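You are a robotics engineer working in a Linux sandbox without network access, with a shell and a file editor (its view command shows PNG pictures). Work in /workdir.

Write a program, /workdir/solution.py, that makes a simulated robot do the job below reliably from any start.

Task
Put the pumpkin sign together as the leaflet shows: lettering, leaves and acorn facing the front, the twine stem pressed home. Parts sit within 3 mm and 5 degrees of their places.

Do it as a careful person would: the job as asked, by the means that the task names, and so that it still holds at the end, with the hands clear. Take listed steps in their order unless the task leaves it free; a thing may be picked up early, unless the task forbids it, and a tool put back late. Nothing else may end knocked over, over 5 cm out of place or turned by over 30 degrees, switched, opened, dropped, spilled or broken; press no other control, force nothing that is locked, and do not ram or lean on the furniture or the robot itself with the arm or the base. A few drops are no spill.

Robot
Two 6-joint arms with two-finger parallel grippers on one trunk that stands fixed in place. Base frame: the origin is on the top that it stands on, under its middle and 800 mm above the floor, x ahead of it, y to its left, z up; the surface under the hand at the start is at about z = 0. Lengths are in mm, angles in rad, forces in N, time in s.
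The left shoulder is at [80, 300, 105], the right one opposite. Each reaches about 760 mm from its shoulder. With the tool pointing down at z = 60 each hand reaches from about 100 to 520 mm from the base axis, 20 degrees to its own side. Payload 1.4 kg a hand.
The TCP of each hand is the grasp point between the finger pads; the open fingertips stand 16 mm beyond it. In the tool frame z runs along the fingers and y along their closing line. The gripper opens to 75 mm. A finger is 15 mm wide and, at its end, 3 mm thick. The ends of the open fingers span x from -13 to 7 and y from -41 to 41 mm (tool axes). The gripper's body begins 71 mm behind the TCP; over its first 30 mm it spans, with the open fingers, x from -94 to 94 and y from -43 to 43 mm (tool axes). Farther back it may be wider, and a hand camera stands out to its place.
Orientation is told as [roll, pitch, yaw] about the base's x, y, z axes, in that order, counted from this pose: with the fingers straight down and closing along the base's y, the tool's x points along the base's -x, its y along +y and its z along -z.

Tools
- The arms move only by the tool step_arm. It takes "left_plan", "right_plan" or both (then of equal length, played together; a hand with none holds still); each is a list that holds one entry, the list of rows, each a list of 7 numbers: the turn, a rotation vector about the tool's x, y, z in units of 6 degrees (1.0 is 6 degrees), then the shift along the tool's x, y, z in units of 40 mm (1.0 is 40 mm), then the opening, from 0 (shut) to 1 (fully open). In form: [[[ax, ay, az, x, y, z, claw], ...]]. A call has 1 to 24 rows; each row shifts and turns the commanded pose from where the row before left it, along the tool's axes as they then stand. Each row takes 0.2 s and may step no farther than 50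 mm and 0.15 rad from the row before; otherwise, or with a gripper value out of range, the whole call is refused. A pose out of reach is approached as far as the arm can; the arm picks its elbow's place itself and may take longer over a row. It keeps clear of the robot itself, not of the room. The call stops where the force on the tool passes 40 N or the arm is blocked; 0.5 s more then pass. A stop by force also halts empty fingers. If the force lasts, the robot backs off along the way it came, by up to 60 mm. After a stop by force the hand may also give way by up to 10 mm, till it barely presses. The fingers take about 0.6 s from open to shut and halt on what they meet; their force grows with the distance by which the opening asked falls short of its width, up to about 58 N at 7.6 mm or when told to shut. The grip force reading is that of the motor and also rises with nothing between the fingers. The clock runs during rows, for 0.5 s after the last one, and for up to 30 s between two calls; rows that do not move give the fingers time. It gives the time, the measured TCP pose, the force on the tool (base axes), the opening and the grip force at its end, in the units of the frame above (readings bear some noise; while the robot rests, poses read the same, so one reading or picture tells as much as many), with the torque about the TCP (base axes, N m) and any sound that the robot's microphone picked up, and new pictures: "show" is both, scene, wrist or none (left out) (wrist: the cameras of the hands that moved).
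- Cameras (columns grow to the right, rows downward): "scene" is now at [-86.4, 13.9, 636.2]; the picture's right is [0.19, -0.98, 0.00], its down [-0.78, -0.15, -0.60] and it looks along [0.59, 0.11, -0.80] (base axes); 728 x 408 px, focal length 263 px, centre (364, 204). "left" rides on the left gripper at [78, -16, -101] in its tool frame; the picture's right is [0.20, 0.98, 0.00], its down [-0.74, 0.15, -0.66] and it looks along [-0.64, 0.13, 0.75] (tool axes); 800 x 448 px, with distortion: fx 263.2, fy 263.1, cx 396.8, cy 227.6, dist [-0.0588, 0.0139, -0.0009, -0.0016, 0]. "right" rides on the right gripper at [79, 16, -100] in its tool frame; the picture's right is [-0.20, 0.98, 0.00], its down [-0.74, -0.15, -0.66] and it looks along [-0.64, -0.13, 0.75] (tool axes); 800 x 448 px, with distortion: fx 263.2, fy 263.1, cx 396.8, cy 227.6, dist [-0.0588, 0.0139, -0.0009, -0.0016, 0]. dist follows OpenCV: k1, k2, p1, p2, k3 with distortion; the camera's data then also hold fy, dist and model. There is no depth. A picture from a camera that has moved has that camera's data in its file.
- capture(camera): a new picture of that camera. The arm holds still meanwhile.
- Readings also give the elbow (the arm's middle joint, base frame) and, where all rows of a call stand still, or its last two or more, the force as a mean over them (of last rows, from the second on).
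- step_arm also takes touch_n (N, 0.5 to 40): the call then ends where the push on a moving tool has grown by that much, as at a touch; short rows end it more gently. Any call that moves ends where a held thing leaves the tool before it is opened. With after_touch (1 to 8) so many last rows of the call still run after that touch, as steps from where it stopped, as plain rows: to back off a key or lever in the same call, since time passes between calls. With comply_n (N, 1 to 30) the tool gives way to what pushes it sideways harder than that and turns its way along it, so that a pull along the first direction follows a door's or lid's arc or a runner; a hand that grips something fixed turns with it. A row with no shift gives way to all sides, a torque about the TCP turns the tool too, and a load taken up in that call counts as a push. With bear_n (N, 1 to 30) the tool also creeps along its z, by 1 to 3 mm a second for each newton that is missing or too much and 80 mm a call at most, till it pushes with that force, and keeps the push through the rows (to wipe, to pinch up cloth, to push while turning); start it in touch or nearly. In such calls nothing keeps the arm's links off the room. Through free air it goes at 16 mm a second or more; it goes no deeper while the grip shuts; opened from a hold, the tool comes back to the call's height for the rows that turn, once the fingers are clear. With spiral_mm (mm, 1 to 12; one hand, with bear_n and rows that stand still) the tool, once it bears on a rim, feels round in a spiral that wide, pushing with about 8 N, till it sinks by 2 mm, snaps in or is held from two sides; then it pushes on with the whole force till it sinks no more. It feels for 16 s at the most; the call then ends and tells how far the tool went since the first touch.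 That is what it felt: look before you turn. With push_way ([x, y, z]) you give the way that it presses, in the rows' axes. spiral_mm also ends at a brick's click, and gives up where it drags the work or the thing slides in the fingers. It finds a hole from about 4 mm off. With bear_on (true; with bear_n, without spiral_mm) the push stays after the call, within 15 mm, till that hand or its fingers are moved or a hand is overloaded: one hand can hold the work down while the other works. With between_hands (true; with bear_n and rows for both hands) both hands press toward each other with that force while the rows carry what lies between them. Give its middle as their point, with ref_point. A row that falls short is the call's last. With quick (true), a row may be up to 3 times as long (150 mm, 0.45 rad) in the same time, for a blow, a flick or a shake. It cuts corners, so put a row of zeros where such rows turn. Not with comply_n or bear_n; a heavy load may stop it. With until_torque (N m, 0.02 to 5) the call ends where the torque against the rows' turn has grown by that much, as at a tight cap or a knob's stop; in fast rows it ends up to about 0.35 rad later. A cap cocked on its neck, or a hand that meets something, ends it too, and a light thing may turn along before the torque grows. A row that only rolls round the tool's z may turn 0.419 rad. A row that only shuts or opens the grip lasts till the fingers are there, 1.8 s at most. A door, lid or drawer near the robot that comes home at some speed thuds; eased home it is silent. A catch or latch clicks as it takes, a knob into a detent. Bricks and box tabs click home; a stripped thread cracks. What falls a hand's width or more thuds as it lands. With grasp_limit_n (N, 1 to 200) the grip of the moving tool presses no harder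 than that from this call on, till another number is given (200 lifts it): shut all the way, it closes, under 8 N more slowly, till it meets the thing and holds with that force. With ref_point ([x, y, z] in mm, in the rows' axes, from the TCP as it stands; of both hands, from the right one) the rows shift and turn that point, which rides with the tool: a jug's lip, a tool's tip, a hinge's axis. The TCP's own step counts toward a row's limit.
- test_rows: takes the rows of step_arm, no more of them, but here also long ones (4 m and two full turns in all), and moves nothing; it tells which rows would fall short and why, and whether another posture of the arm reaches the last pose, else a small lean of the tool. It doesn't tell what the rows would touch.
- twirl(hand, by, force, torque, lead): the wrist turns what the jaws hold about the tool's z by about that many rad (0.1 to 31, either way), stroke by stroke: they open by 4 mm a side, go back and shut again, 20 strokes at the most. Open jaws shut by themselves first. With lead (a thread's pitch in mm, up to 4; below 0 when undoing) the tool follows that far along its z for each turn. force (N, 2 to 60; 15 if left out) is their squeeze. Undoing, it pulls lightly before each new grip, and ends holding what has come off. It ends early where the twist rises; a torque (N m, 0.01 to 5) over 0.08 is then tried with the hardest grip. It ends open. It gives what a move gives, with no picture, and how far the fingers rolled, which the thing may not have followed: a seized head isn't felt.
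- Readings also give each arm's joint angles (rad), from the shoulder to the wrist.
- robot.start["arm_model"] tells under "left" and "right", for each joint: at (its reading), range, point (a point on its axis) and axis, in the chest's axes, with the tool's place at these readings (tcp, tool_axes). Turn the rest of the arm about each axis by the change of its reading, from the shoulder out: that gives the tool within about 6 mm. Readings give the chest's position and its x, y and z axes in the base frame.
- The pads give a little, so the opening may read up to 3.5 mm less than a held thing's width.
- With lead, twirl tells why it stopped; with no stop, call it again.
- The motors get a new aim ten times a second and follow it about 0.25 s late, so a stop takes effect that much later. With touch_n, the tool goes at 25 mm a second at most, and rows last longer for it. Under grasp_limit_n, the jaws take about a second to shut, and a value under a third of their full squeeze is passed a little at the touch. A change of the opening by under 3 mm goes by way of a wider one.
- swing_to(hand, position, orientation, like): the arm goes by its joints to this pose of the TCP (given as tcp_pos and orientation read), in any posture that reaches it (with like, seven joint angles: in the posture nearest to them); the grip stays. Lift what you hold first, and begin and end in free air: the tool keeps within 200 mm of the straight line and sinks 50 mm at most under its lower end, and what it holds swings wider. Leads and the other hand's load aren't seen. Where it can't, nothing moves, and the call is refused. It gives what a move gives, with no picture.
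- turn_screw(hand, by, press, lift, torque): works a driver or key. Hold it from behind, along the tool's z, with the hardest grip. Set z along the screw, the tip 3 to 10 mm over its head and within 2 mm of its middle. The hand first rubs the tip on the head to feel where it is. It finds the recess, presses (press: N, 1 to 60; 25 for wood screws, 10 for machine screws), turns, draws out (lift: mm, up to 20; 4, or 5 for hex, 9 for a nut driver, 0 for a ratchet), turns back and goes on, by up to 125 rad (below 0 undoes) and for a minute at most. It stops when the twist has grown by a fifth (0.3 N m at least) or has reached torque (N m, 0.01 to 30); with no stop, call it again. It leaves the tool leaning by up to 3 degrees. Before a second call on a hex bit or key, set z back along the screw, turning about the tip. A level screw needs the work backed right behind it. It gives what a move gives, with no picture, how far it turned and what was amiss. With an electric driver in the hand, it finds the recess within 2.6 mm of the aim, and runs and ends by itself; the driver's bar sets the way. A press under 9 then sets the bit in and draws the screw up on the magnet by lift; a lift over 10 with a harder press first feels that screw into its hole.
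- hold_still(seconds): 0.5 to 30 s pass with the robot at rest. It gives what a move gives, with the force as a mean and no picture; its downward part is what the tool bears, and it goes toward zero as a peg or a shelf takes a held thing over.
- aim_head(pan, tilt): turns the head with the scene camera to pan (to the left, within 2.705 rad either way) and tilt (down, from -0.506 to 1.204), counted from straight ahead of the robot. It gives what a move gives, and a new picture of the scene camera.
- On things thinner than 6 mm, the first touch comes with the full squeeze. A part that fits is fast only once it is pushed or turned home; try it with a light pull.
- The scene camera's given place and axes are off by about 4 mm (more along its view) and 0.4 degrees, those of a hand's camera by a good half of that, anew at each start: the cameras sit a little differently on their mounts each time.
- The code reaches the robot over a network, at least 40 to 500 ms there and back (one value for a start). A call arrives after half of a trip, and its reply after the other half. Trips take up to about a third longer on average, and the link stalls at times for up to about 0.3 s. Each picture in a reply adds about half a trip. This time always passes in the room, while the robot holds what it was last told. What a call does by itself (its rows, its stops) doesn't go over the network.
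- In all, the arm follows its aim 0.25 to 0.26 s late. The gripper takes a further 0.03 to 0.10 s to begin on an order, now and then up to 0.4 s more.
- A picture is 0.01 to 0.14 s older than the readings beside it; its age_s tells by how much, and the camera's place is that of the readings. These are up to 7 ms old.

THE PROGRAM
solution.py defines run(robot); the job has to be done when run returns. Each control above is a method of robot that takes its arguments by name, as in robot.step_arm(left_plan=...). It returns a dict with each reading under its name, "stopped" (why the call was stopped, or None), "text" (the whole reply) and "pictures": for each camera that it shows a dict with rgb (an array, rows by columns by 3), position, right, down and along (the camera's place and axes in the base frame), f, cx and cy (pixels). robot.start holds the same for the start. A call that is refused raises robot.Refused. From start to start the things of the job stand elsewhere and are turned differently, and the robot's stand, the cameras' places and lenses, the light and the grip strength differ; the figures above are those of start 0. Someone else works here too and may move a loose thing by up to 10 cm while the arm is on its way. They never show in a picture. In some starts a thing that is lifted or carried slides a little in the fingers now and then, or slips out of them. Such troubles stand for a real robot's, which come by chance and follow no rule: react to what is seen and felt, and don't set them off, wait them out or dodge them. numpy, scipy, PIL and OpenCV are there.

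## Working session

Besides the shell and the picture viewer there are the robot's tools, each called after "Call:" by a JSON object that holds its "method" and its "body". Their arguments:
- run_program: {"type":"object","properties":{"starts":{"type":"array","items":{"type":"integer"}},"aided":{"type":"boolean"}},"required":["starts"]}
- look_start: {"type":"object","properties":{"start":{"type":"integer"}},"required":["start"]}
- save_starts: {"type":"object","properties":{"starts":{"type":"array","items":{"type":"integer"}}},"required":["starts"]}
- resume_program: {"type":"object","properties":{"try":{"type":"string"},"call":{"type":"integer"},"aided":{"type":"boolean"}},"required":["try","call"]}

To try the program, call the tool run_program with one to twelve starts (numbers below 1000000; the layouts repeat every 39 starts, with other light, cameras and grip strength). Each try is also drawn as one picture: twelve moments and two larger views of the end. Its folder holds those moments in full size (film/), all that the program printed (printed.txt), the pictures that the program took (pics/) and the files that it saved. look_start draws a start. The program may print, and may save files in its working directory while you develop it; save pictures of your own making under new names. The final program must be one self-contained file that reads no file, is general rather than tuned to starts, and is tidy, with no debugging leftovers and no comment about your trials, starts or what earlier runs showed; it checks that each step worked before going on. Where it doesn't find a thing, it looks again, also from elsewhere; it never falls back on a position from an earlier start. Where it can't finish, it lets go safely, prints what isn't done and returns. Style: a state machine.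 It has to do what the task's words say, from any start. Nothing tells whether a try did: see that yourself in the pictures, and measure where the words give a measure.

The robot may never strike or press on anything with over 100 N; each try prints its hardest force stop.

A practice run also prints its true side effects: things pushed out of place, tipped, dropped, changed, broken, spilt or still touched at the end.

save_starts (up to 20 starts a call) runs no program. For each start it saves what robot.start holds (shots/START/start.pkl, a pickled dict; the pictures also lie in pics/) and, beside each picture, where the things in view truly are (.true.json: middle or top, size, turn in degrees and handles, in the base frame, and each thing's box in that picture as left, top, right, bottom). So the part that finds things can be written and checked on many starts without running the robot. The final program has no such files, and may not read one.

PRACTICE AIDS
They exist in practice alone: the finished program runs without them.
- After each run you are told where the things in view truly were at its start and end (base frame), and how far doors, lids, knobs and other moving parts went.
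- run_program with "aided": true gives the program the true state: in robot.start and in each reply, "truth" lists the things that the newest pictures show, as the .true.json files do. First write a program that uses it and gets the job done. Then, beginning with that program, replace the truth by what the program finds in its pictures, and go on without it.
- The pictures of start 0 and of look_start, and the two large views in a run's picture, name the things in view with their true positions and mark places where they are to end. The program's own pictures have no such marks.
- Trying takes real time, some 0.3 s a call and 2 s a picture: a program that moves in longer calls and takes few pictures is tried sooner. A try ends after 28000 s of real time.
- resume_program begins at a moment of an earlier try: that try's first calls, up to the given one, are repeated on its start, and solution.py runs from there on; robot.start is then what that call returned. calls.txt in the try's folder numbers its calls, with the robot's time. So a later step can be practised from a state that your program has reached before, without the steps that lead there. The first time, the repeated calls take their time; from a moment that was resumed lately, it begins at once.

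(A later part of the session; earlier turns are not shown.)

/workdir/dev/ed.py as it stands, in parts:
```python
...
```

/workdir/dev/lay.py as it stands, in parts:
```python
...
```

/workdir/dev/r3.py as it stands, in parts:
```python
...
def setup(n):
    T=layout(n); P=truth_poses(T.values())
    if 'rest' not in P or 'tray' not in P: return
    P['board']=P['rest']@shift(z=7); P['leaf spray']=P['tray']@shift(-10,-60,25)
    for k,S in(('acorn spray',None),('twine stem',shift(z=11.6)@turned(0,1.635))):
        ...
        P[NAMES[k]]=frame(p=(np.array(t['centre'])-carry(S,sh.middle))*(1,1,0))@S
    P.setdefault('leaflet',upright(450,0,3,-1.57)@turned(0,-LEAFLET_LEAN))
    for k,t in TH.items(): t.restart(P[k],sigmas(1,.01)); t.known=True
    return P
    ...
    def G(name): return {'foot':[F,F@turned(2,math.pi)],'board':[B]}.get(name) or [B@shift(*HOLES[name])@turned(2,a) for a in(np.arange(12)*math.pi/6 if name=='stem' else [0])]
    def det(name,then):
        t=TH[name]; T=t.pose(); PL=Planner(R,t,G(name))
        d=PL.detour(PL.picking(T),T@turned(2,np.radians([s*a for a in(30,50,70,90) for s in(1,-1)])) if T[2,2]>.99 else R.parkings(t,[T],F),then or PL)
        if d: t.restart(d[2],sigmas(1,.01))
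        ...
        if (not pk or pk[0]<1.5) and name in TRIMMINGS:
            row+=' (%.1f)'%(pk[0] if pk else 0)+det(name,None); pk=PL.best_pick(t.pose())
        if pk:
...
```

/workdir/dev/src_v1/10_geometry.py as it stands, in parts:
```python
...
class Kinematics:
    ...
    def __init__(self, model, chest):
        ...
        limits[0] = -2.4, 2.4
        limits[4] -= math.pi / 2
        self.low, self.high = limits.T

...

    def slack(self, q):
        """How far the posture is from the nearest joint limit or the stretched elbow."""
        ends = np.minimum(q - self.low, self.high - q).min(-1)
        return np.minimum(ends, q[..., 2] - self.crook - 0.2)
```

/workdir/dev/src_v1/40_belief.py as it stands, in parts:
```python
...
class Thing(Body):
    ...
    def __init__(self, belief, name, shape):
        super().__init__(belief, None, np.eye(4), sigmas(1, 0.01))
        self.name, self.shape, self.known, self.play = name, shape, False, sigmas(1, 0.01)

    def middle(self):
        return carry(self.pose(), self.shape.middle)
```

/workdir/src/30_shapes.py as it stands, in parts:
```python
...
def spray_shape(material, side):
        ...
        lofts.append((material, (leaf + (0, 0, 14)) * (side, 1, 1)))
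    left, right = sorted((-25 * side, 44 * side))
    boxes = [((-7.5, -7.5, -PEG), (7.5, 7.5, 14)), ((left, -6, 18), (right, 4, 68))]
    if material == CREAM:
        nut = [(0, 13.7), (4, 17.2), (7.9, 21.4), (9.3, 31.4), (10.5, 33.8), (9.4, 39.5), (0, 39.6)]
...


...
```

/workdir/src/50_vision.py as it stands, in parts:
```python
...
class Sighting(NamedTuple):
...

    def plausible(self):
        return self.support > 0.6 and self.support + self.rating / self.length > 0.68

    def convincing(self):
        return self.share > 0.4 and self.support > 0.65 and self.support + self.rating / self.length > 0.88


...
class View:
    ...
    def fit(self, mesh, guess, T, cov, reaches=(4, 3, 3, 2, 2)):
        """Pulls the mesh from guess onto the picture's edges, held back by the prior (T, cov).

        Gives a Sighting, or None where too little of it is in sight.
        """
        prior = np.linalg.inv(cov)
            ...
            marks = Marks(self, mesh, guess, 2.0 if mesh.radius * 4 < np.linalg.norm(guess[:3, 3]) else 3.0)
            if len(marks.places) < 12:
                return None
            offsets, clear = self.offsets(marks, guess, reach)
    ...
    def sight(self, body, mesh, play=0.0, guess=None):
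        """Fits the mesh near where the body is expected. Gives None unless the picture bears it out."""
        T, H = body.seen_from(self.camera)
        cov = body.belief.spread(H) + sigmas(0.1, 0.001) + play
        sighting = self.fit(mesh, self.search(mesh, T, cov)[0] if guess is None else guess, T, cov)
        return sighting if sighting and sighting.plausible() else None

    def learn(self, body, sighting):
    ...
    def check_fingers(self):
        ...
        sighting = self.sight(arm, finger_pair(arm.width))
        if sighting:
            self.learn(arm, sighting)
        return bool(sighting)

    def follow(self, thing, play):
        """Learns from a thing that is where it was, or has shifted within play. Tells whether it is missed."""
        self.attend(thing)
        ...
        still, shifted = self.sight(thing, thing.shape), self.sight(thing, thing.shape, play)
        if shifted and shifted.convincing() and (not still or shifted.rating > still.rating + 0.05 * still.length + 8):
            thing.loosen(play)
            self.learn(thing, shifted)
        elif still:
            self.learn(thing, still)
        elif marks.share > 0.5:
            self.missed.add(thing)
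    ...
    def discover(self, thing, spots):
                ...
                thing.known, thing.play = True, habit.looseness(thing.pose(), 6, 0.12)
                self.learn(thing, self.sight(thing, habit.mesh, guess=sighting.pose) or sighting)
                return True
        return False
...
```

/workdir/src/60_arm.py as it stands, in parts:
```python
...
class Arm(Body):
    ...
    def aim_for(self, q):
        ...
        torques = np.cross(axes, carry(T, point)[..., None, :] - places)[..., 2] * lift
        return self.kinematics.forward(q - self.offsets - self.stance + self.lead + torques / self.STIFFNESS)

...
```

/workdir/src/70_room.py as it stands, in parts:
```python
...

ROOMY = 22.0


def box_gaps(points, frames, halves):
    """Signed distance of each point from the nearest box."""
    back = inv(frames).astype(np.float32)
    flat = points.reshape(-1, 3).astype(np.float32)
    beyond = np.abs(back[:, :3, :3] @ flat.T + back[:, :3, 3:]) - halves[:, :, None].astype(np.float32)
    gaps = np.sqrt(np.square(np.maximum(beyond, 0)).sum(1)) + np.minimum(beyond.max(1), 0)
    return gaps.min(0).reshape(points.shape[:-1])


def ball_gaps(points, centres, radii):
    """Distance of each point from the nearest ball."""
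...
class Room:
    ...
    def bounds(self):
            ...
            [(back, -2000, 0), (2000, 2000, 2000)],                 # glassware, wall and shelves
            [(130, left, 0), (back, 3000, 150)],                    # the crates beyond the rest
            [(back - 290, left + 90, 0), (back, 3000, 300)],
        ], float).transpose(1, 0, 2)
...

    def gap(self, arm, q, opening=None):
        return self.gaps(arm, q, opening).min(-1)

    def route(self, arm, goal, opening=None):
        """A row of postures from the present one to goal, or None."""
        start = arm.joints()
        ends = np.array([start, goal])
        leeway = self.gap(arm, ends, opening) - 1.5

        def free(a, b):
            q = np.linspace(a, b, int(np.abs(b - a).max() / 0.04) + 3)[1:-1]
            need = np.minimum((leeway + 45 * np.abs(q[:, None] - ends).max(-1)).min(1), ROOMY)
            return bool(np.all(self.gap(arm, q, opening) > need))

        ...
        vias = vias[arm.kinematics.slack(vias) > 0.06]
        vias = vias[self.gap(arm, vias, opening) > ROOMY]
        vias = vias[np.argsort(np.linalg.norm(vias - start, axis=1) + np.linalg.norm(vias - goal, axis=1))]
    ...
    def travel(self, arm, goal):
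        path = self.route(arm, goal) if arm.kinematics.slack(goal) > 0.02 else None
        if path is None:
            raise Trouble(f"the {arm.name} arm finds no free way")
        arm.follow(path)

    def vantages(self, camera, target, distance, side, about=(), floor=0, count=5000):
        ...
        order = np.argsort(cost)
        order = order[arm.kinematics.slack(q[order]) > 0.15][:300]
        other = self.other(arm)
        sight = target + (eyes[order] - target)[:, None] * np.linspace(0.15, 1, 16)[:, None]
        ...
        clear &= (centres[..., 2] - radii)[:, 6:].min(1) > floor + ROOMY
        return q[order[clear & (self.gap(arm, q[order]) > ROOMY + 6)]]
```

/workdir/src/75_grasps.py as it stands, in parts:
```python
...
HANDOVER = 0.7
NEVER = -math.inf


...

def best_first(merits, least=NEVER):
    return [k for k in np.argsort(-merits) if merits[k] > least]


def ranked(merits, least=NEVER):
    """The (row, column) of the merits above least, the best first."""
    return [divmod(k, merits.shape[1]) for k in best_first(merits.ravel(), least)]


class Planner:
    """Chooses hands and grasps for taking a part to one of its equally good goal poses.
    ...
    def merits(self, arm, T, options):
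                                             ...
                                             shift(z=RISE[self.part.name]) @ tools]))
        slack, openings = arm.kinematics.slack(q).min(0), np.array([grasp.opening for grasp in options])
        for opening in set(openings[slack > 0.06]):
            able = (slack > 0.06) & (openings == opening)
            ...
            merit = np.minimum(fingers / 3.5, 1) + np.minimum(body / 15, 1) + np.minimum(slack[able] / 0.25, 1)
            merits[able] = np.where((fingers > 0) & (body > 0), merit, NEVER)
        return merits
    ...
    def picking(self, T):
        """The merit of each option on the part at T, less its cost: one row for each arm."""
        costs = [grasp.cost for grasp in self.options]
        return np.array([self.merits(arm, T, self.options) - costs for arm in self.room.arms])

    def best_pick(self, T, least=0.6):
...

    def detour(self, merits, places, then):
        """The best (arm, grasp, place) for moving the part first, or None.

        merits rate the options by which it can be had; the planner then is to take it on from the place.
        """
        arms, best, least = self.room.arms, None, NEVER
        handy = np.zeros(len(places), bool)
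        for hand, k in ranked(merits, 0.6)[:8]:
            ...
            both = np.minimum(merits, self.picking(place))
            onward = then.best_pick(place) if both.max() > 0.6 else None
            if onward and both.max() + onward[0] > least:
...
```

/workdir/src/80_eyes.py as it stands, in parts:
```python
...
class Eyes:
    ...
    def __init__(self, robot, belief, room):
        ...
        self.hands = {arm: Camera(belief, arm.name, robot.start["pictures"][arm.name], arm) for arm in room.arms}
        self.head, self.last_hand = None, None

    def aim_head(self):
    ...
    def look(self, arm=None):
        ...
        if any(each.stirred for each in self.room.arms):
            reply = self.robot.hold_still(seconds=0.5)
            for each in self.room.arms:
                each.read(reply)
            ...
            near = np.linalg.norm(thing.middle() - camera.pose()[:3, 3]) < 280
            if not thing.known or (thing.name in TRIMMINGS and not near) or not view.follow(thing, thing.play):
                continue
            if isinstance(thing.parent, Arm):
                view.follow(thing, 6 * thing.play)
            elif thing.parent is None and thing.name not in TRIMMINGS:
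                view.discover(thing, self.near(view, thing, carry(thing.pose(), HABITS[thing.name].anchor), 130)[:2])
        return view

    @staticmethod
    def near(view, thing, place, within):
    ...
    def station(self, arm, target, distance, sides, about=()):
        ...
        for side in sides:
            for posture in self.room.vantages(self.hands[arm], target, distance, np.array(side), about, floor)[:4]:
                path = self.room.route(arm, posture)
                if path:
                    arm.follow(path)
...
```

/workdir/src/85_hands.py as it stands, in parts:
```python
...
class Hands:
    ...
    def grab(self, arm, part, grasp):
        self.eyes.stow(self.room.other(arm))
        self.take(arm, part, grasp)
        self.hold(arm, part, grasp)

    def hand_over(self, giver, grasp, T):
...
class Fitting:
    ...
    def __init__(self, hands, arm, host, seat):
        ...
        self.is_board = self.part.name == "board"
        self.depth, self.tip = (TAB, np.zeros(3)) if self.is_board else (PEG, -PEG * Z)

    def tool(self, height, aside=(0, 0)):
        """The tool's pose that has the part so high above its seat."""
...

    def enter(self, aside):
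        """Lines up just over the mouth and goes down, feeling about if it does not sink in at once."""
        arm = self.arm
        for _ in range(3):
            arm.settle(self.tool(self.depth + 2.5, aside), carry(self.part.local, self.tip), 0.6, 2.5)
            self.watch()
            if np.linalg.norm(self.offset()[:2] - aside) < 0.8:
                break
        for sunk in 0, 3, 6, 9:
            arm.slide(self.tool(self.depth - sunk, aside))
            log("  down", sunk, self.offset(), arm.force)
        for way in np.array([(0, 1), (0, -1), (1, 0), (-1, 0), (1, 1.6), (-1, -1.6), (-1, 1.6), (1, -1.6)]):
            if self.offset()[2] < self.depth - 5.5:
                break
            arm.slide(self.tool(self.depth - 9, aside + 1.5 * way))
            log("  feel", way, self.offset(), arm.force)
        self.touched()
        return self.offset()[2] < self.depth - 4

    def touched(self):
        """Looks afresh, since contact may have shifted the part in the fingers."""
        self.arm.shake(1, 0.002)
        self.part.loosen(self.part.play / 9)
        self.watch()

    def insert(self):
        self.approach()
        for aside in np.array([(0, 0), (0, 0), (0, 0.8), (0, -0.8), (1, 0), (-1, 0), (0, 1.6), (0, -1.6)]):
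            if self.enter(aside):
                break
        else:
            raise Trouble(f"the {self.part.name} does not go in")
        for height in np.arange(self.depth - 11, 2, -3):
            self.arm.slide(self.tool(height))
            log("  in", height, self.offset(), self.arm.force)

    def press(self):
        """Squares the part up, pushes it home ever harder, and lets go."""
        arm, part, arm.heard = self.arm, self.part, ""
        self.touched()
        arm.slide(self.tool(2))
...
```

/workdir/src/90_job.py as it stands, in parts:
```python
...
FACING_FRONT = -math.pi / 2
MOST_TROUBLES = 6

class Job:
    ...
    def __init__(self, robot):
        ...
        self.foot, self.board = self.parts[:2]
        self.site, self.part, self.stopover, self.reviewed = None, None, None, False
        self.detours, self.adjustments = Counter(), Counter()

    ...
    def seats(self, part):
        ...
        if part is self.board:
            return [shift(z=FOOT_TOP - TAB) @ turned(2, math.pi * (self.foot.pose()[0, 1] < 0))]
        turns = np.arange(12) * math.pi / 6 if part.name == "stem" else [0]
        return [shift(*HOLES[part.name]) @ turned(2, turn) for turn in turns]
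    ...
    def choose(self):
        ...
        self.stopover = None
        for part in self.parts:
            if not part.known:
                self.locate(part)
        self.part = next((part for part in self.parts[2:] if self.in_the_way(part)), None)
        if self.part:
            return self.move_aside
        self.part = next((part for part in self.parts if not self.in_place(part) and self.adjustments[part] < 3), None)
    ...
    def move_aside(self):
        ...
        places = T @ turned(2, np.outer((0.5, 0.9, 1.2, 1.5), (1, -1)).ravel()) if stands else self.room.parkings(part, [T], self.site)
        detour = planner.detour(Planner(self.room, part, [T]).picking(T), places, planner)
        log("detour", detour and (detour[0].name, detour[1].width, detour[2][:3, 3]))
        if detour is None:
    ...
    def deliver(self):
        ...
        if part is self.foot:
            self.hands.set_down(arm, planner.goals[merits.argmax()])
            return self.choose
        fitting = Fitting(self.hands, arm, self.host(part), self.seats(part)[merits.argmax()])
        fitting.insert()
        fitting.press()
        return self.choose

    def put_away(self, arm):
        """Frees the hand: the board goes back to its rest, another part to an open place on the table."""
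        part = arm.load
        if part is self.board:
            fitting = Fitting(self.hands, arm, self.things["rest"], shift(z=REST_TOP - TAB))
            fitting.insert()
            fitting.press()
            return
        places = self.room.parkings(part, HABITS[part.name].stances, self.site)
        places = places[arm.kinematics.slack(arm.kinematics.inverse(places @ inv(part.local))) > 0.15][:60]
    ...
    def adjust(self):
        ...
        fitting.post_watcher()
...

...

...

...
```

```bash
cd /workdir && cp -r src src_016 && cat > dev/t9.py <<'E'
exec(open('/workdir/dev/replay.py').read())
for run in ('016_start12','016_start4'):
    start,L,calls=looks(run); job=Job(Fake(start)); D=[]
    for c,n,k,r in calls:
        for a in job.arms:
            a.read(r); j=np.array(r[a.name+'_joint angles'])[[0,1,3,4,5,6]]-(0,0,0,0,math.pi/2,0); D.append(a.angles-j)
        if 'out of reach' in r['text']: print(c,r['text'][:300],[a.angles for a in job.arms])
    D=np.array(D); print(np.abs(D).max(0).round(3),D.std(0).round(3),job.arms[0].kinematics.crook)
E
python dev/t9.py
```

```text
352 t: 585.4
left_tcp_pos: [177.2, 94.3, 201.4]
left_orientation: [0.1, -1.236, -1.683]
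left_wrist_force: [-1.3, -1.7, 10.0]
left_wrist_torque: [-0.45, -0.26, 0.1]
left_width: 6.2
left_grip_force: 52.5
left_joint angles: [0.496, -0.819, 0.0, 2.405, 0.62, 0.585, -0.586]
left_elbow: [-91.9, 382.0, 285.1]
 [array([-0.496, -0.819,  2.406,  0.619,  0.987,  0.585]), array([ 0.772,  0.638,  1.402,  1.202, -1.126,  1.287])]
393 t: 675.4
left_tcp_pos: [214.6, 404.5, 343.0]
left_orientation: [0.46, -0.805, 0.337]
left_wrist_force: [-0.2, 0.1, -3.0]
left_wrist_torque: [0.02, 0.01, 0.01]
left_width: 27.8
left_grip_force: 0.0
left_joint angles: [-0.087, -0.473, 0.0, 1.401, 1.522, 2.203, 0.215]
left_elbow: [-39.9, 290.9, 340.1]
 [array([ 0.088, -0.474,  1.401,  1.521, -0.631, -0.214]), array([-0.561, -0.575,  1.46 ,  1.258, -0.004,  0.082])]
[2.296 0.004 0.006 0.008 2.032 3.723] [0.984 0.001 0.001 0.002 0.627 1.123] 0.2398338551738075
[2.311 0.004 0.009 0.009 2.653 3.737] [0.895 0.001 0.002 0.002 0.723 1.244] 0.24007402103547215
```

```bash
cd /workdir && cat > /tmp/e1.py <<'E'
exec(open('/workdir/dev/ed.py').read())
# geometry
sub('10','''    def slack(self, q):''','''    def within_range(self, q):
        return np.clip(q, np.maximum(self.low, (self.crook + 0.1) * np.array([-9, -9, 1, -9, -9, -9])) + 0.015, self.high - 0.015)

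    def slack(self, q):''')
sub('10','''        return np.clip(q, np.maximum(self.low, (self.crook + 0.1) * np.array([-9, -9, 1, -9, -9, -9])) + 0.015, self.high - 0.015)
''','''        return np.clip(q, self.low + 0.015, self.high - 0.015)
''')
sub('10','''        limits[4] -= math.pi / 2
''','''        limits[2, 0] = self.crook + 0.1
        limits[4] -= math.pi / 2
''')
sub('10',"q[..., 2] - self.crook - 0.2)","q[..., 2] - self.low[2] - 0.1)")
sub('60',"        return self.kinematics.forward(q - self.offsets - self.stance + self.lead + torques / self.STIFFNESS)",
"""        q = q - self.offsets - self.stance + self.lead + torques / self.STIFFNESS
        return self.kinematics.forward(self.kinematics.within_range(q))""")
# shapes
sub('30','''    left, right = sorted((-25 * side, 44 * side))
    boxes = [((-7.5, -7.5, -PEG), (7.5, 7.5, 14)), ((left, -6, 18), (right, 4, 68))]
''','''    boxes = [((-7.5, -7.5, -PEG), (7.5, 7.5, 14)), ((9.5 * side - 34.5, -6, 18), (9.5 * side + 34.5, 4, 68)),
             ((27 * side - 15, -1, 6), (27 * side + 15, 4, 18))]
''')
# vision
sub('50','''    def plausible(self):
        return self.support > 0.6 and self.support + self.rating / self.length > 0.68

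    def convincing(self):
        return self.share > 0.4 and self.support > 0.65 and self.support + self.rating / self.length > 0.88
''','''    def quality(self):
        return self.support + self.rating / self.length

    def plausible(self):
        return self.support > 0.62 or (self.support > 0.5 and self.quality() > 0.7)

    def convincing(self):
        return self.share > 0.4 and self.support > 0.65 and self.quality() > 0.88


NOT_IN_SIGHT = Sighting(np.eye(4), np.zeros((6, 6)), np.zeros(6), 0.0, 0.0, 1.0, 0.0)
''')
sub('50','''        """Pulls the mesh from guess onto the picture's edges, held back by the prior (T, cov).

        Gives a Sighting, or None where too little of it is in sight.
        """''','''        """Pulls the mesh from guess onto the picture's edges, held back by the prior (T, cov)."""''')
sub('50','''            if len(marks.places) < 12:
                return None''','''            if len(marks.places) < 12:
                return NOT_IN_SIGHT''')
sub('50','''        """Fits the mesh near where the body is expected. Gives None unless the picture bears it out."""''','''        """Fits the mesh near where the body is expected."""''')
sub('50','''        sighting = self.fit(mesh, self.search(mesh, T, cov)[0] if guess is None else guess, T, cov)
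        return sighting if sighting and sighting.plausible() else None
''','''        return self.fit(mesh, self.search(mesh, T, cov)[0] if guess is None else guess, T, cov)
''')
sub('50','''        if sighting:
            self.learn(arm, sighting)
        return bool(sighting)

    def follow(self, thing, play):
        """Learns from a thing that is where it was, or has shifted within play. Tells whether it is missed."""''','''        if sighting.plausible():
            self.learn(arm, sighting)

    def follow(self, thing, play, rival=0.0, margin=0.0):
        """Learns from a thing that is where it was, or has shifted within play. Tells whether it is missed.

        A shift must fit better than staying put, by margin, and better than the quality rival.
        """''')
sub('50','''        if shifted and shifted.convincing() and (not still or shifted.rating > still.rating + 0.05 * still.length + 8):
            thing.loosen(play)
            self.learn(thing, shifted)
        elif still:
            self.learn(thing, still)
        elif marks.share > 0.5:''','''        better = shifted.rating > still.rating + 0.05 * still.length + 8 or not still.plausible()
        if better and shifted.convincing() and shifted.quality() > max(rival, margin and still.quality() + margin):
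            thing.loosen(play)
            self.learn(thing, shifted)
        elif still.plausible():
            self.learn(thing, still)
        elif marks.share > 0.5 and rival < 0.88:''')
sub('50','''            if sighting:
                found.append((sighting, T, own))''','''            if sighting is not NOT_IN_SIGHT:
                found.append((sighting, T, own))''')
sub('50','''                self.learn(thing, self.sight(thing, habit.mesh, guess=sighting.pose) or sighting)
''','''                again = self.sight(thing, habit.mesh, guess=sighting.pose)
                self.learn(thing, again if again.plausible() else sighting)
''')
sub('80','''        self.head, self.last_hand = None, None
''','''        self.head, self.last_hand, self.qualities = None, None, Counter()
''')
sub('80','''            reply = self.robot.hold_still(seconds=0.5)
''','''            reply, self.qualities = self.robot.hold_still(seconds=0.5), Counter()
''')
sub('80','''            if not thing.known or (thing.name in TRIMMINGS and not near) or not view.follow(thing, thing.play):
                continue
            if isinstance(thing.parent, Arm):
                view.follow(thing, 6 * thing.play)
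''','''            rival = self.qualities[thing] - 0.05
            if not thing.known or (thing.name in TRIMMINGS and not near) or not view.follow(thing, thing.play, rival):
                continue
            if isinstance(thing.parent, Arm):
                view.follow(thing, 6 * thing.play, rival, 0.25)
''')
sub('80','''130)[:2])
        return view
''','''130)[:2])
        self.qualities |= {thing: sighting.quality() for thing, sighting in view.seen.items()}
        return view
''')
# room
sub('70','''            [(130, left, 0), (back, 3000, 150)],                    # the crates beyond the rest
''','''            [(170, left, 0), (back, 3000, 115)],                    # the crates beyond the rest
            [(200, left + 70, 0), (back, 3000, 155)],
''')
sub('70','''    def route(self, arm, goal, opening=None):
        """A row of postures from the present one to goal, or None."""
        start = arm.joints()
        ends = np.array([start, goal])
        leeway = self.gap(arm, ends, opening) - 1.5
''','''    def route(self, arm, goal, berth=ROOMY):
        """A row of postures from the present one to goal that keeps that berth where it can, or None."""
        start = arm.joints()
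        ends = np.array([start, goal])
        leeway = self.gap(arm, ends) - 1.5
''')
sub('70',".min(1), ROOMY)\n            return bool(np.all(self.gap(arm, q, opening) > need))",".min(1), berth)\n            return bool(np.all(self.gap(arm, q) > need))")
sub('70',"vias = vias[self.gap(arm, vias, opening) > ROOMY]","vias = vias[self.gap(arm, vias) > berth]")
sub('70','''    def gap(self, arm, q, opening=None):
        return self.gaps(arm, q, opening).min(-1)''','''    def gap(self, arm, q):
        return self.gaps(arm, q).min(-1)''')
sub('70','''        path = self.route(arm, goal) if arm.kinematics.slack(goal) > 0.02 else None
        if path is None:
            raise Trouble(f"the {arm.name} arm finds no free way")
        arm.follow(path)
''','''        for berth in (ROOMY, ROOMY, 14, 9) if arm.kinematics.slack(goal) > -0.02 else ():
            path = self.route(arm, goal, berth)
            if path:
                return arm.follow(path)
        raise Trouble(f"the {arm.name} arm finds no free way")
''')
sub('70','''        order = order[arm.kinematics.slack(q[order]) > 0.15][:300]
''','''        order = order[arm.kinematics.slack(q[order]) > 0.12][:600]
''')
sub('70','''        return q[order[clear & (self.gap(arm, q[order]) > ROOMY + 6)]]''','''        gaps = self.gap(arm, q[order])
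        merits = np.minimum(gaps - ROOMY - 6, 0) / 15 - cost[order]
        return q[order[best_first(np.where(clear & (gaps > 14), merits, NEVER))]]''')
sub('75','''NEVER = -math.inf
''','')
sub('75','''def best_first(merits, least=NEVER):
    return [k for k in np.argsort(-merits) if merits[k] > least]


def ranked(merits, least=NEVER):
    """The (row, column) of the merits above least, the best first."""
    return [divmod(k, merits.shape[1]) for k in best_first(merits.ravel(), least)]


''','')
sub('70','''ROOMY = 22.0

''','''ROOMY = 22.0
NEVER = -math.inf


def best_first(merits, least=NEVER):
    return [k for k in np.argsort(-merits) if merits[k] > least]


def ranked(merits, least=NEVER):
    """The (row, column) of the merits above least, the best first."""
    return [divmod(k, merits.shape[1]) for k in best_first(merits.ravel(), least)]

''')
sub('80','''            for posture in self.room.vantages(self.hands[arm], target, distance, np.array(side), about, floor)[:4]:
                path = self.room.route(arm, posture)
''','''            postures = self.room.vantages(self.hands[arm], target, distance, np.array(side), about, floor)
            for posture, berth in zip(postures, (ROOMY, ROOMY, ROOMY, 15, 15)):
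                path = self.room.route(arm, posture, berth)
''')
# grasps
sub('75','''        slack, openings = arm.kinematics.slack(q).min(0), np.array([grasp.opening for grasp in options])
''','''        slack = np.min(arm.kinematics.slack(q) + np.c_[[0, 0.03, 0.06, 0.02]], 0)
        far = np.maximum(np.linalg.norm((tools[:, :3, 3] - arm.kinematics.base)[:, :2], axis=1) - 470, 0) / 200
        openings = np.array([grasp.opening for grasp in options])
''')
sub('75',"merits[able] = np.where((fingers > 0) & (body > 0), merit, NEVER)","merits[able] = np.where((fingers > 0) & (body > 0), merit - far[able], NEVER)")
sub('75','''        """The merit of each option on the part at T, less its cost: one row for each arm."""
        costs = [grasp.cost for grasp in self.options]
        return np.array([self.merits(arm, T, self.options) - costs for arm in self.room.arms])
''','''        """The merit of each option on the part at T, one row for each arm; less for those like one that flopped."""
        merits = np.array([self.merits(arm, T, self.options) for arm in self.room.arms])
        tools = T @ np.array([grasp.pose for grasp in self.options])
        for arm, tool in self.part.flops:
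            alike = np.linalg.norm((tools - tool)[:, :3] / (0.6, 0.6, 0.6, 40), axis=(1, 2)) < 1
            merits[self.room.arms.index(arm)] -= 0.5 * alike
        return merits - [grasp.cost for grasp in self.options]
''')
sub('40','''sigmas(1, 0.01)

    def middle''','''sigmas(1, 0.01)
        self.flops = []

    def middle''')
sub('75','''    def detour(self, merits, places, then):
        """The best (arm, grasp, place) for moving the part first, or None.

        merits rate the options by which it can be had; the planner then is to take it on from the place.
        """
        arms, best, least = self.room.arms, None, NEVER
''','''    def detour(self, merits, places, beat):
        """The best (arm, grasp, place) for moving the part first, or None.

        merits rate the options by which it can be had; the pick from the place must have more merit than beat.
        """
        arms, best, least = self.room.arms, None, NEVER
''')
sub('75',"onward = then.best_pick(place) if","onward = self.best_pick(place, beat) if")
sub('85','''        self.eyes.stow(self.room.other(arm))
        self.take(arm, part, grasp)
        self.hold(arm, part, grasp)
''','''        part.flops.append((arm, part.pose() @ grasp.pose))
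        self.eyes.stow(self.room.other(arm))
        self.take(arm, part, grasp)
        self.hold(arm, part, grasp)
        part.flops.pop()
''')
sub('90','''        detour = planner.detour(Planner(self.room, part, [T]).picking(T), places, planner)
''','''        pick = None if self.in_the_way(part) else planner.best_pick(T)
        detour = planner.detour(Planner(self.room, part, [T]).picking(T), places, pick[0] + 0.3 if pick else 0.6)
''')
# fitting
s=open('/workdir/src/85_hands.py').read()
i=s.index('    def enter(self, aside):')
s=s[:i]+'''    def enter(self, aside):
        """Lines up just over the mouth and comes down lightly; on the rim it circles. Tells whether it is in."""
        arm = self.arm
        for _ in range(3):
            arm.settle(self.tool(self.depth + 2.5, aside), carry(self.part.local, self.tip), 0.6, 2.5)
            self.watch()
            if np.linalg.norm(self.offset()[:2] - aside) < 0.8:
                break
        bias = self.drift
        for step, sunk in enumerate([-0.5, 2, 4.5] + [7] * 11):
            circling = max(min(step - 3, 1.5), 0) * np.array([math.cos(2.2 * step), math.sin(2.2 * step)])
            arm.slide(self.tool(self.depth - sunk, aside + bias + circling))
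            error = aside - self.offset()[:2]
            log("  down", sunk, self.offset(), bias, arm.force)
            if step == 1:
                self.drift = np.clip(0.5 * self.drift + 0.5 * (bias + error), -2, 2)
            if self.offset()[2] < self.depth - 4.5:
                break
            bias = np.clip(bias + 0.4 * error, -4, 4)
        self.touched()
        return self.inside()

    def inside(self):
        return self.offset()[2] < self.depth - 3.5 and np.linalg.norm(self.offset()[:2]) < 5

    def touched(self):
        """Looks afresh, since contact may have shifted the part in the fingers."""
        self.arm.shake(1, 0.002)
        self.part.loosen(self.part.play / 9)
        self.watch()

    def insert(self):
        self.approach()
        for aside in np.array([(0, 0), (0, 0), (0, 0), (0, 0.8), (0, -0.8), (1, 0), (-1, 0), (0, 1.6), (0, -1.6)]):
            if self.enter(aside):
                break
        else:
            raise Trouble(f"the {self.part.name} does not go in")
        for height in np.arange(min(self.offset()[2], self.depth - 5) - 3, 2, -3):
            self.arm.slide(self.tool(height))
            log("  in", height, self.offset(), self.arm.force)

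    def press(self):
        """Squares the part up and pushes it ever harder until it is home; the stem snaps in there."""
        arm, part = self.arm, self.part
        self.touched()
        arm.slide(self.tool(2))
        for force in (3, 6, 10, 15) if part.name == "stem" else (3, 6, 9):
            arm.exert(carry(part.local, self.tip), -force)
            arm.slide(self.tool(0))
            log("  push", force, self.offset(), arm.force)
            self.touched()
            if self.offset()[2] < 1 and (part.name != "stem" or (arm.heard and force > 3)):
                break

    def release(self):
        """Lets go of the part in its hole and looks at how it sits."""
        arm, part = self.arm, self.part
        self.hands.let_go(arm)
        pivot = frame(p=self.tip + self.depth / 2 * Z)
        part.play = sigmas_about(pivot, (1, 1, 3), (0.04, 0.04, 0.02 if self.is_board else 0.2))
        part.restart(self.seat, part.play / 4, self.host)
        self.hands.back_off(arm)
        self.watch()
'''
open('/workdir/src/85_hands.py','w').write(s)
sub('85','''(PEG, -PEG * Z)
''','''(PEG, -PEG * Z)
        self.drift, arm.heard = np.zeros(2), ""
''')
# job
sub('90','''        self.site, self.part, self.stopover, self.reviewed = None, None, None, False
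''','''        self.site, self.part, self.stopover, self.fitting, self.reviewed = None, None, None, None, False
''')
sub('90','''            return [shift(z=FOOT_TOP - TAB) @ turned(2, math.pi * (self.foot.pose()[0, 1] < 0))]
''','''            return [shift(z=FOOT_TOP - TAB)]
''')
sub('90','''            self.hands.set_down(arm, planner.goals[merits.argmax()])
            return self.choose
        fitting = Fitting(self.hands, arm, self.host(part), self.seats(part)[merits.argmax()])
        fitting.insert()
        fitting.press()
        return self.choose
''','''            self.hands.set_down(arm, planner.goals[merits.argmax()])
            return self.choose
        self.fitting = Fitting(self.hands, arm, self.host(part), self.seats(part)[merits.argmax()])
        return self.insert

    def insert(self):
        self.fitting.insert()
        return self.press

    def press(self):
        self.fitting.press()
        return self.release

    def release(self):
        fitting, self.fitting = self.fitting, None
        fitting.release()
        return self.choose
''')
sub('90','''            fitting.press()
            return
''','''            fitting.press()
            return fitting.release()
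''')
sub('90','''        hand, k = ranked(planner.picking(part.pose())[:, :len(planner.holds)])[0:1][0]
        seat = min(self.seats(part), key=lambda seat: abs(wrap(yaw_of(seat) - yaw_of(part.local))))
        self.grab(self.arms[hand], planner.holds[k])
        fitting = Fitting(self.hands, self.arms[hand], self.host(part), seat)
        fitting.post_watcher()
        fitting.press()
        return self.choose
''','''        seat = min(self.seats(part), key=lambda seat: abs(wrap(yaw_of(seat) - yaw_of(part.local))))
        for hand, k in ranked(planner.picking(part.pose())[:, :len(planner.holds)])[:1]:
            self.grab(self.arms[hand], planner.holds[k])
            self.fitting = Fitting(self.hands, self.arms[hand], self.host(part), seat)
            self.fitting.post_watcher()
            return self.press
        raise Trouble(f"there is no way to take hold of the {part.name} again")
''')
sub('90','''    def recover(self):
        for arm in self.arms:
''','''    def recover(self):
        """Frees the hands; a part that is in its hole stays there."""
        fitting, self.fitting = self.fitting, None
        if fitting and fitting.arm.holds(fitting.arm.grasp) and fitting.inside():
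            fitting.release()
        for arm in self.arms:
''')
sub('90','''    def give_up(self):
        for arm in self.arms:
            self.hands.disengage(arm)
            if arm.load:''','''    def give_up(self):
        self.recover()
        for arm in self.arms:
            if arm.load:''')
sub('90','''        for part in self.parts:
            if not part.known:
                self.locate(part)
''','''        for part in self.parts:
            if not part.known:
                self.locate(part)
        if self.foot.pose()[0, 1] < 0 and self.board.parent is not self.foot:
            self.foot.reverse()
''')
sub('40','''    def middle(self):''','''    def reverse(self):
        """Swaps the names of the two ends of a thing that looks the same either way round."""
        self.local = self.local @ turned(2, math.pi)
        self.belief.redefine(self.slot, adjoint(turned(2, math.pi)) @ self.belief.rows(self.slot), 0)

    def middle(self):''')
sub('90','MOST_TROUBLES = 6','MOST_TROUBLES = 8')
E
python /tmp/e1.py && sh dev/build.sh && grep -n "opening)" src/70_room.py src/80_eyes.py | head
```

```text
src/70_room.py:85:        centres, radii = arm.balls(q, arm.width if opening is None else opening)
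```

```bash
cd /workdir && cat dev/harness.py dev/data.py | head -50; cat > /tmp/l.py <<'E'
exec(open('/workdir/dev/r3.py').read().split("if __name__")[0])
for n in range(39):
    T=layout(n); print(n,' '.join('%s(%d,%d|%d)'%(k[:4],*t['centre'][:2],t['yaw']) for k,t in sorted(T.items()) if k in NAMES and 'centre' in t))
E
python /tmp/l.py
```

```text
import pickle, time
class Log:
    """dev: records every reply"""
    def __init__(s, robot):
        s.r = robot; s.log = [('start', {}, robot.start)]; s.start = robot.start; s.Refused = robot.Refused; s.notes = []
    def __getattr__(s, n):
        f = getattr(s.r, n)
        def g(**k):
            r = f(**k); s.log.append((n, k, r)); return r
        return g
    def save(s): pickle.dump(s.log, open('log.pkl', 'wb'))
NAMES={'slotted sign foot':'foot','pumpkin-shaped sign board':'board','sign rest':'rest','sign trimmings board':'tray','twine stem':'stem','leaf spray':'leaf spray','acorn spray':'acorn spray','sign leaflet':'leaflet'}
def truth_poses(things):
    out={}
    for t in things:
        n=NAMES.get(t['name'])
        if not n: continue
        c=np.array(t['centre']); y=math.radians(t['yaw'])
        if n in('foot','rest','tray'): out[n]=upright(c[0],c[1],0,y)
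        elif n=='board': out[n]=upright(c[0],c[1],c[2]-80,y)
        elif n=='leaflet': out[n]=upright(c[0],c[1],0,y)@shift(0,-96,3)@turned(0,-LEAFLET_LEAN)
        elif n=='leaf spray': out[n]=upright(*c,y)@shift(-9.5,0,-26.5)
        elif n=='stem' and t['tilt']<10: out[n]=upright(*c,y)@shift(0,0,-14)
        else: out[n]=upright(*c,y)@turned(0,math.pi/2)@shift(0,0,-20)
    return out
exec(open('/workdir/dev/common.py').read()); exec(open('/workdir/dev/harness.py').read()); exec(open('/workdir/dev/collect.py').read())
RUNS=[d for d in sorted(glob.glob('/workdir/runs/01[01]_*')) if not d.endswith(('t11','t35'))]
class Fake: pass
def load(d):
    st,shots,truth=pickle.load(open(d+'/shots.pkl','rb')); f=Fake(); f.start=st; R=Rig(f)
    R.cams['scene']=Camera(R.belief,'scene',[p for t,n,r,p in shots if n=='scene'][0])
    return R,shots,truth
0 acor(206,-184|64) leaf(236,-309|-108) pump(287,144|-72) sign(538,-82|-90) sign(287,145|-72) sign(293,-328|-108) slot(329,-88|90) twin(358,-292|-18)
1 acor(459,-180|61) leaf(254,-368|-80) pump(352,117|-118) sign(588,-139|-92) sign(352,117|-118) sign(313,-358|-80) slot(261,-110|-165) twin(352,-295|10)
2 acor(325,-112|157) leaf(245,-261|-92) pump(362,156|-103) sign(362,156|-103) sign(305,-264|-92) slot(356,-35|-179) twin(443,-198|88)
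3 acor(481,-320|-58) leaf(277,-301|-104) pump(318,147|-126) sign(318,147|-126) sign(335,-315|-104) slot(286,-89|-102) twin(425,-202|164)
4 acor(154,-121|-72) leaf(295,-261|-80) pump(374,244|-97) sign(586,50|-92) sign(374,244|-97) sign(354,-251|-80) slot(378,12|66) twin(394,-188|10)
5 acor(307,-171|173) leaf(278,-308|-101) pump(326,174|-105) sign(326,174|-105) sign(337,-320|-101) slot(349,-81|171) twin(429,-199|169)
6 acor(368,-228|61) leaf(234,-390|-82) pump(282,69|-96) sign(520,-136|-89) sign(282,69|-96) sign(293,-381|-82) slot(212,-158|-117) twin(391,-248|-42)
7 acor(293,-549|71) leaf(292,-380|-92) pump(339,61|-91) sign(587,-169|-90) sign(339,61|-91) sign(352,-383|-92) slot(387,-182|-60) twin(404,-330|-2)
8 acor(314,-357|1) leaf(281,-229|-66) pump(322,208|-116) sign(589,-14|-90) sign(322,209|-116) sign(336,-205|-66) slot(206,-10|177) twin(450,-79|-77)
9 acor(372,-509|99) leaf(220,-399|-89) pump(251,67|-87) sign(521,-63|-100) sign(251,67|-87) sign(280,-398|-89) slot(264,-189|112) twin(350,-255|-174)
10 acor(355,106|-27) leaf(273,-96|-76) pump(337,365|-84) sign(591,155|-90) sign(337,366|-84) sign(332,-82|-76) slot(219,136|-67) twin(367,-17|14)
11 acor(261,-108|179) leaf(290,-309|-84) pump(301,206|-121) sign(301,207|-121) sign(350,-303|-84) slot(289,-39|-174) twin(394,-242|6)
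12 acor(401,-312|-56) leaf(274,-186|-92) pump(339,213|-117) sign(339,213|-117) sign(334,-188|-92) slot(313,22|-177) twin(386,-136|-2)
13 acor(285,-185|-16) leaf(234,-335|-94) pump(267,160|-60) sign(525,-85|-86) sign(267,162|-60) sign(293,-339|-94) slot(177,-65|-178) twin(376,-209|10)
14 acor(231,-166|163) leaf(297,-312|-96) pump(326,107|-92) sign(326,108|-92) sign(356,-319|-96) slot(233,-86|14) twin(412,-270|-6)
15 acor(238,-121|34) leaf(274,-253|-94) pump(317,235|-103) sign(317,234|-103) sign(334,-258|-94) slot(235,8|178) twin(497,-205|-95)
16 acor(203,-480|10) leaf(290,-459|-86) pump(331,87|-95) sign(567,-127|-89) sign(331,87|-95) sign(350,-455|-86) slot(368,-162|95) twin(396,-396|4)
17 acor(194,-430|-20) leaf(285,-445|-93) pump(323,75|-71) slot(283,-152|-158) twin(397,-396|-3)
18 acor(497,-333|-125) leaf(293,-218|-94) pump(367,233|-110) sign(367,233|-110) sign(353,-222|-94) slot(278,-9|172) twin(406,-171|-4)
19 acor(113,-41|-55) leaf(230,-55|-90) pump(286,437|-92) sign(504,138|-90) sign(286,437|-92) sign(290,-55|-90) slot(212,188|124) twin(340,0|0)
20 acor(595,-120|21) leaf(244,-21|-80) pump(300,482|-75) sign(558,240|-82) sign(300,482|-75) sign(303,-11|-80) slot(253,217|123) twin(343,52|10)
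21 acor(188,19|-115) leaf(293,3|-98) pump(307,465|-86) sign(578,181|-89) sign(307,465|-86) slot(267,204|-135) twin(421,126|-13)
22 acor(200,5|-168) leaf(265,-31|-94) pump(312,459|-83) sign(587,279|-92) sign(312,459|-83) slot(247,222|-143) twin(475,7|-92)
23 acor(341,-272|-129) pump(291,8|-125) sign(523,-164|-92) sign(282,-437|-89) slot(210,-189|-4) twin(331,-381|1)
24 acor(235,-221|-81) leaf(242,-383|-82) pump(272,125|-109) sign(529,-111|-90) sign(302,-375|-82) slot(182,-91|-159) twin(325,-229|178)
25 acor(545,-426|21) leaf(247,-371|-97) pump(352,57|-111) slot(309,-160|-7) twin(464,-331|-102)
26 acor(408,-48|-171) leaf(247,-226|-93) pump(343,258|-106) sign(574,44|-89) sign(343,258|-106) sign(307,-229|-93) slot(203,-32|-11) twin(418,-99|-34)
27 acor(211,6|-18) leaf(279,-12|-88) pump(302,438|-78) sign(562,254|-90) sign(302,438|-78) sign(339,-10|-88) slot(295,223|159) twin(430,79|74)
28 acor(304,-542|7) leaf(238,-403|-87) pump(258,50|-58) sign(298,-401|-87) slot(288,-224|157) twin(346,-344|3)
29 acor(429,-195|39) leaf(263,-121|-60) pump(324,376|-71) sign(582,91|-89) sign(324,376|-71) sign(315,-92|-60) slot(233,141|147) twin(359,78|-121)
30 acor(166,-20|84) leaf(256,-118|-77) pump(339,352|-78) sign(574,85|-95) sign(339,353|-78) sign(315,-105|-77) slot(279,99|-154) twin(434,31|95)
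31 acor(216,-173|27) leaf(296,-162|-98) pump(366,266|-87) sign(366,267|-87) sign(356,-170|-98) slot(371,39|-29) twin(413,-122|-8)
32 acor(547,-382|43) leaf(258,-270|-63) pump(338,204|-86) sign(338,204|-86) sign(311,-243|-63) slot(210,12|94) twin(412,-139|-67)
33 acor(409,-394|-149) leaf(243,-341|-79) pump(285,128|-83) sign(530,-56|-92) sign(285,128|-83) sign(302,-330|-79) slot(167,-101|-27) twin(341,-266|11)
34 acor(533,-378|170) leaf(264,-298|-88) pump(339,152|-112) sign(559,-96|-92) sign(339,152|-112) sign(324,-296|-88) slot(230,-92|135) twin(429,-153|-2)
35 acor(400,-352|8) leaf(258,-151|-101) pump(378,274|-90) sign(378,274|-90) sign(317,-162|-101) slot(320,50|150) twin(436,-112|-94)
36 acor(496,-96|-20) leaf(248,25|-76) pump(308,476|-97) sign(579,206|-88) sign(308,477|-97) slot(338,255|-27) twin(341,104|14)
37 acor(157,-62|-91) leaf(300,3|-87) pump(307,446|-101) sign(583,219|-90) sign(307,446|-101) slot(239,218|22) twin(385,138|178)
38 acor(179,-112|-113) leaf(280,-5|-90) pump(308,460|-64) sign(555,273|-88) sign(308,460|-64) slot(242,216|74) twin(390,50|0)
```

```bash
cd /workdir && python - <<'E'
exec(open('/workdir/dev/ed.py').read())
f='/workdir/dev/r3.py'
sub(f,"    if 'rest' not in P or 'tray' not in P: return\n","""    if 'rest' not in P: P['rest']=upright(*P['board'][:2,3],0,yaw_of(P['board']))
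    if 'tray' not in P: P['tray']=P['leaf spray']@shift(10,60,0); P['tray'][2,3]=0
    P.setdefault('leaflet',upright(P['tray'][0,3]+235-96,(P['rest'][1,3]+P['tray'][1,3])/2+15,3,-1.57)@turned(0,-LEAFLET_LEAN))
""")
sub(f,"    P.setdefault('leaflet',upright(450,0,3,-1.57)@turned(0,-LEAFLET_LEAN))\n","")
sub(f,"    def det(name,then):","    def det(name,then,beat=.6):")
sub(f,"d=PL.detour(PL.picking(T),T@turned(2,np.radians([s*a for a in(30,50,70,90) for s in(1,-1)])) if T[2,2]>.99 else R.parkings(t,[T],F),then or PL)","d=(then or PL).detour(PL.picking(T),T@turned(2,np.radians([s*a for a in(30,50,70,90) for s in(1,-1)])) if T[2,2]>.99 else R.parkings(t,[T],F),beat)")
sub(f,"+det(name,None);","+det(name,None,pk[0]+.3 if pk else .6);")
E
(python dev/r3.py $(seq 0 2 38) > /tmp/r3a.txt 2>&1 &) ; timeout 570 python dev/r3.py $(seq 1 2 37) > /tmp/r3b.txt 2>&1; sleep 5; cat /tmp/r3a.txt /tmp/r3b.txt | sort -n
```

```text
0 x180 g25 | early ac D- | fo r3.0 | bo l3.0 | st r2.9 | ac (0.0) D- NONE | le r2.0 7s
1 x180 g25 | early ac D- | fo l3.0 | bo r2.8 | st r3.0 | ac (0.0) D- NONE | le (0.0) Dr(252 -358 -69) r2.9 1s
2 x210 g25 | early ac D- | fo r2.8 | bo r2.7 | st r1.7> | ac (0.0) Dl(346 -111 17) l0.7> | le r2.0 3s
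3 x140 g25 | early ac D- | fo r3.0 | bo r2.8 | st r2.6 | ac (0.0) D- NONE | le r2.5 6s
4 x260 g25 | early ac Dl(148 183 93) | fo l2.9 | bo r2.2 | st r2.9 | ac l2.0 | le r1.7 2s
5 x170 g25 | early ac D- | fo r3.0 | bo r2.7 | st r2.6 | ac (0.0) Dl(381 -138 5) r2.3 | le r2.2 2s
6 x140 g25 | early st D- | fo r3.0 | bo r3.0 | st (0.0) D- NONE | ac r1.9> | le (0.0) Dr(232 -379 -70) r2.8 2s
7 x210 g25 | early ac D- | fo r3.0 | bo r3.0 | st r3.0 | ac (0.0) D- NONE | le (0.0) Dr(292 -370 -50) r2.9 1s
8 x230 g25 | early ac Dr(414 42 5) | fo l3.0 | bo r2.5 | st l1.7 | ac (1.4) Dr(423 5 -21) l1.8 | le (0.0) Dr(277 -220 -29) r2.7 5s
9 x130 g22 | early ac D- | fo r3.0 | bo r3.0 | st r2.7 | ac (0.0) D- NONE | le (0.0) Dr(219 -389 -70) r2.8 1s
10 x150 g25 | fo l3.0 | bo l1.7 | st r2.9 | ac l2.5 | le r2.9 1s
11 x200 g25 | early ac D- | fo l3.0 | bo r2.6 | st r2.9 | ac (0.0) D- NONE | le (0.0) Dr(289 -299 -29) r2.6 1s
12 x180 g25 | fo l3.0 | bo r2.5 | st r2.9 | ac r1.8> | le r2.9 1s
13 x170 g25 | early ac D- | fo l3.0 | bo l3.0 | st r2.6 | ac (0.0) D- NONE | le (0.0) Dr(233 -324 -29) r2.2 8s
14 x190 g25 | early ac D- | fo l2.8 | bo l3.0 | st r2.9 | ac (0.0) D- NONE | le r2.1 1s
15 x260 g25 | early ac D- | early st D- | fo l3.0 | bo r2.4 | st (0.0) D- NONE | ac (0.0) D- NONE | le r2.3 2s
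16 x190 g25 | early ac D- | fo r3.0 | bo l3.0 | st r3.0 | ac (0.0) Dr(401 -172 -21) l0.8> | le (0.0) Dr(289 -449 -49) r2.5 6s
17 x190 g25 | early ac Dr(424 -204 -13) | fo r3.0 | bo r3.0 | st r2.9 | ac (0.8) Dr(409 -286 -74) l2.0 | le (0.0) Dr(285 -435 -49) r2.8 5s
18 x260 g25 | early ac D- | fo l3.0 | bo r2.3 | st r2.9 | ac (0.0) D- NONE | le r2.9 8s
19 x130 g25 | early ac D- | fo r2.5 | bo NONE | st l3.0 | ac (0.0) D- NONE | le r2.9 2s
20 x130 g25 | early ac Dr(350 293 -16) | fo l3.0 | bo l0.7 | st l3.0 | ac l2.9 | le r2.9 2s
21 x180 g25 | early ac Dl(118 514 -158) | fo l3.0 | bo l0.6> | st l2.6 | ac l2.9 | le r2.9 3s
22 x160 g25 | early ac Dl(138 489 -92) | early st Dl(396 182 -76) | fo l3.0 | bo l0.6 | st l2.7 | ac l1.6> | le r2.9 4s
23 x130 g15 | fo r3.0 | bo r3.0 | st r2.8 | ac l1.9 | le (0.0) Dr(221 -428 -70) r2.8 1s
24 x370 g12 | fo r2.8 | bo r3.0 | st r2.2 | ac l2.4 | le (0.0) Dr(241 -373 -70) r2.5 1s
25 x190 g25 | early ac D- | early st D- | fo r3.0 | bo r3.0 | st (0.0) D- NONE | ac (0.0) Dr(387 -146 -44) l1.6 | le (0.0) Dr(248 -361 -50) r2.7 6s
26 x260 g25 | early ac Dr(421 -379 -57) | fo l3.0 | bo r2.2 | st r1.9> | ac r1.9 | le r2.4 4s
27 x170 g25 | early ac Dr(447 -136 -51) | fo l3.0 | bo l0.9 | st l3.0 | ac l2.5 | le r2.9 4s
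28 x330 g0 | early ac D- | fo NONE | bo r3.0 | st r3.0 | ac (0.0) Dr(351 -193 -43) l1.0 | le (0.0) Dr(237 -394 -69) r2.5 8s
29 x130 g21 | early ac Dr(437 -230 -102) | fo l3.0 | bo l2.3 | st r2.2 | ac r1.8> | le r2.7 2s
30 x140 g25 | early ac D- | fo l3.0 | bo l2.2 | st l1.7> | ac (0.0) D- NONE | le r2.9 5s
31 x210 g25 | early ac Dr(206 256 28) | fo r3.0 | bo l2.3 | st r2.9 | ac (1.1) Dr(397 54 -43) l1.9 | le r2.9 4s
33 x160 g25 | early ac Dr(353 -128 128) | fo l3.0 | bo l3.0 | st r2.9 | ac l1.7 | le (0.0) Dr(241 -331 -50) r2.4 2s
35 x170 g25 | early ac Dr(219 310 40) | fo l3.0 | bo l2.2 | st r2.9 | ac l2.7 | le r2.9 2s
37 x190 g25 | early ac Dl(383 245 139) | fo l3.0 | bo r1.0 | st l1.9> | ac l2.6 | le r2.9 4s
```

```bash
cd /workdir && cat /tmp/r3a.txt | tail -n 4; cat > /tmp/l.py <<'E'
exec(open('/workdir/dev/replay.py').read())
im=np.full((900,900,3),255,np.uint8); f=lambda x,z:(int(350+9*x),int(700-9*z))
for (m,r),c in zip(LEAF_SPRAY.lofts[2:],((255,0,0),(0,160,0),(0,0,255))):
    P=np.array(r[1]); print(P[P[:,2]<20].round(0).astype(int).tolist()); cv2.polylines(im,[np.array([f(p[0],p[2]) for p in P])],True,c,2)
for T,h in zip(LEAF_SPRAY.boxes,LEAF_SPRAY.halves): cv2.rectangle(im,f(T[0,3]-h[0],T[2,3]-h[2]),f(T[0,3]+h[0],T[2,3]+h[2]),(0,0,0),1)
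cv2.imwrite('v/a.jpg',cv2.resize(im,None,fx=.6,fy=.6,interpolation=cv2.INTER_AREA))
E
python /tmp/l.py
```

```text
32 x220 g25 | early ac D- | fo l3.0 | bo l2.7 | st (1.4) Dr(338 -35 100) r2.7 | ac (0.0) D- NONE | le (0.9) Dr(252 -261 -49) r2.6 8s
34 x170 g25 | early ac D- | fo r3.0 | bo r2.7 | st r2.7 | ac (0.0) D- NONE | le r1.6 1s
36 x130 g25 | early ac Dr(457 -81 -41) | fo l3.0 | bo l1.3> | st l3.0 | ac l2.6 | le r2.9 2s
38 x180 g25 | early ac Dl(362 189 53) | fo l3.0 | bo l1.7 | st l3.0 | ac l2.7 | le r2.9 1s
[[16, -3, 18]]
[[27, -2, 17], [16, 0, 17], [16, -1, 12]]
[[41, 1, 18], [35, 1, 15], [39, -1, 11], [27, 1, 10], [26, 1, 6], [16, 3, 11], [14, 2, 7], [7, 4, 19]]
```

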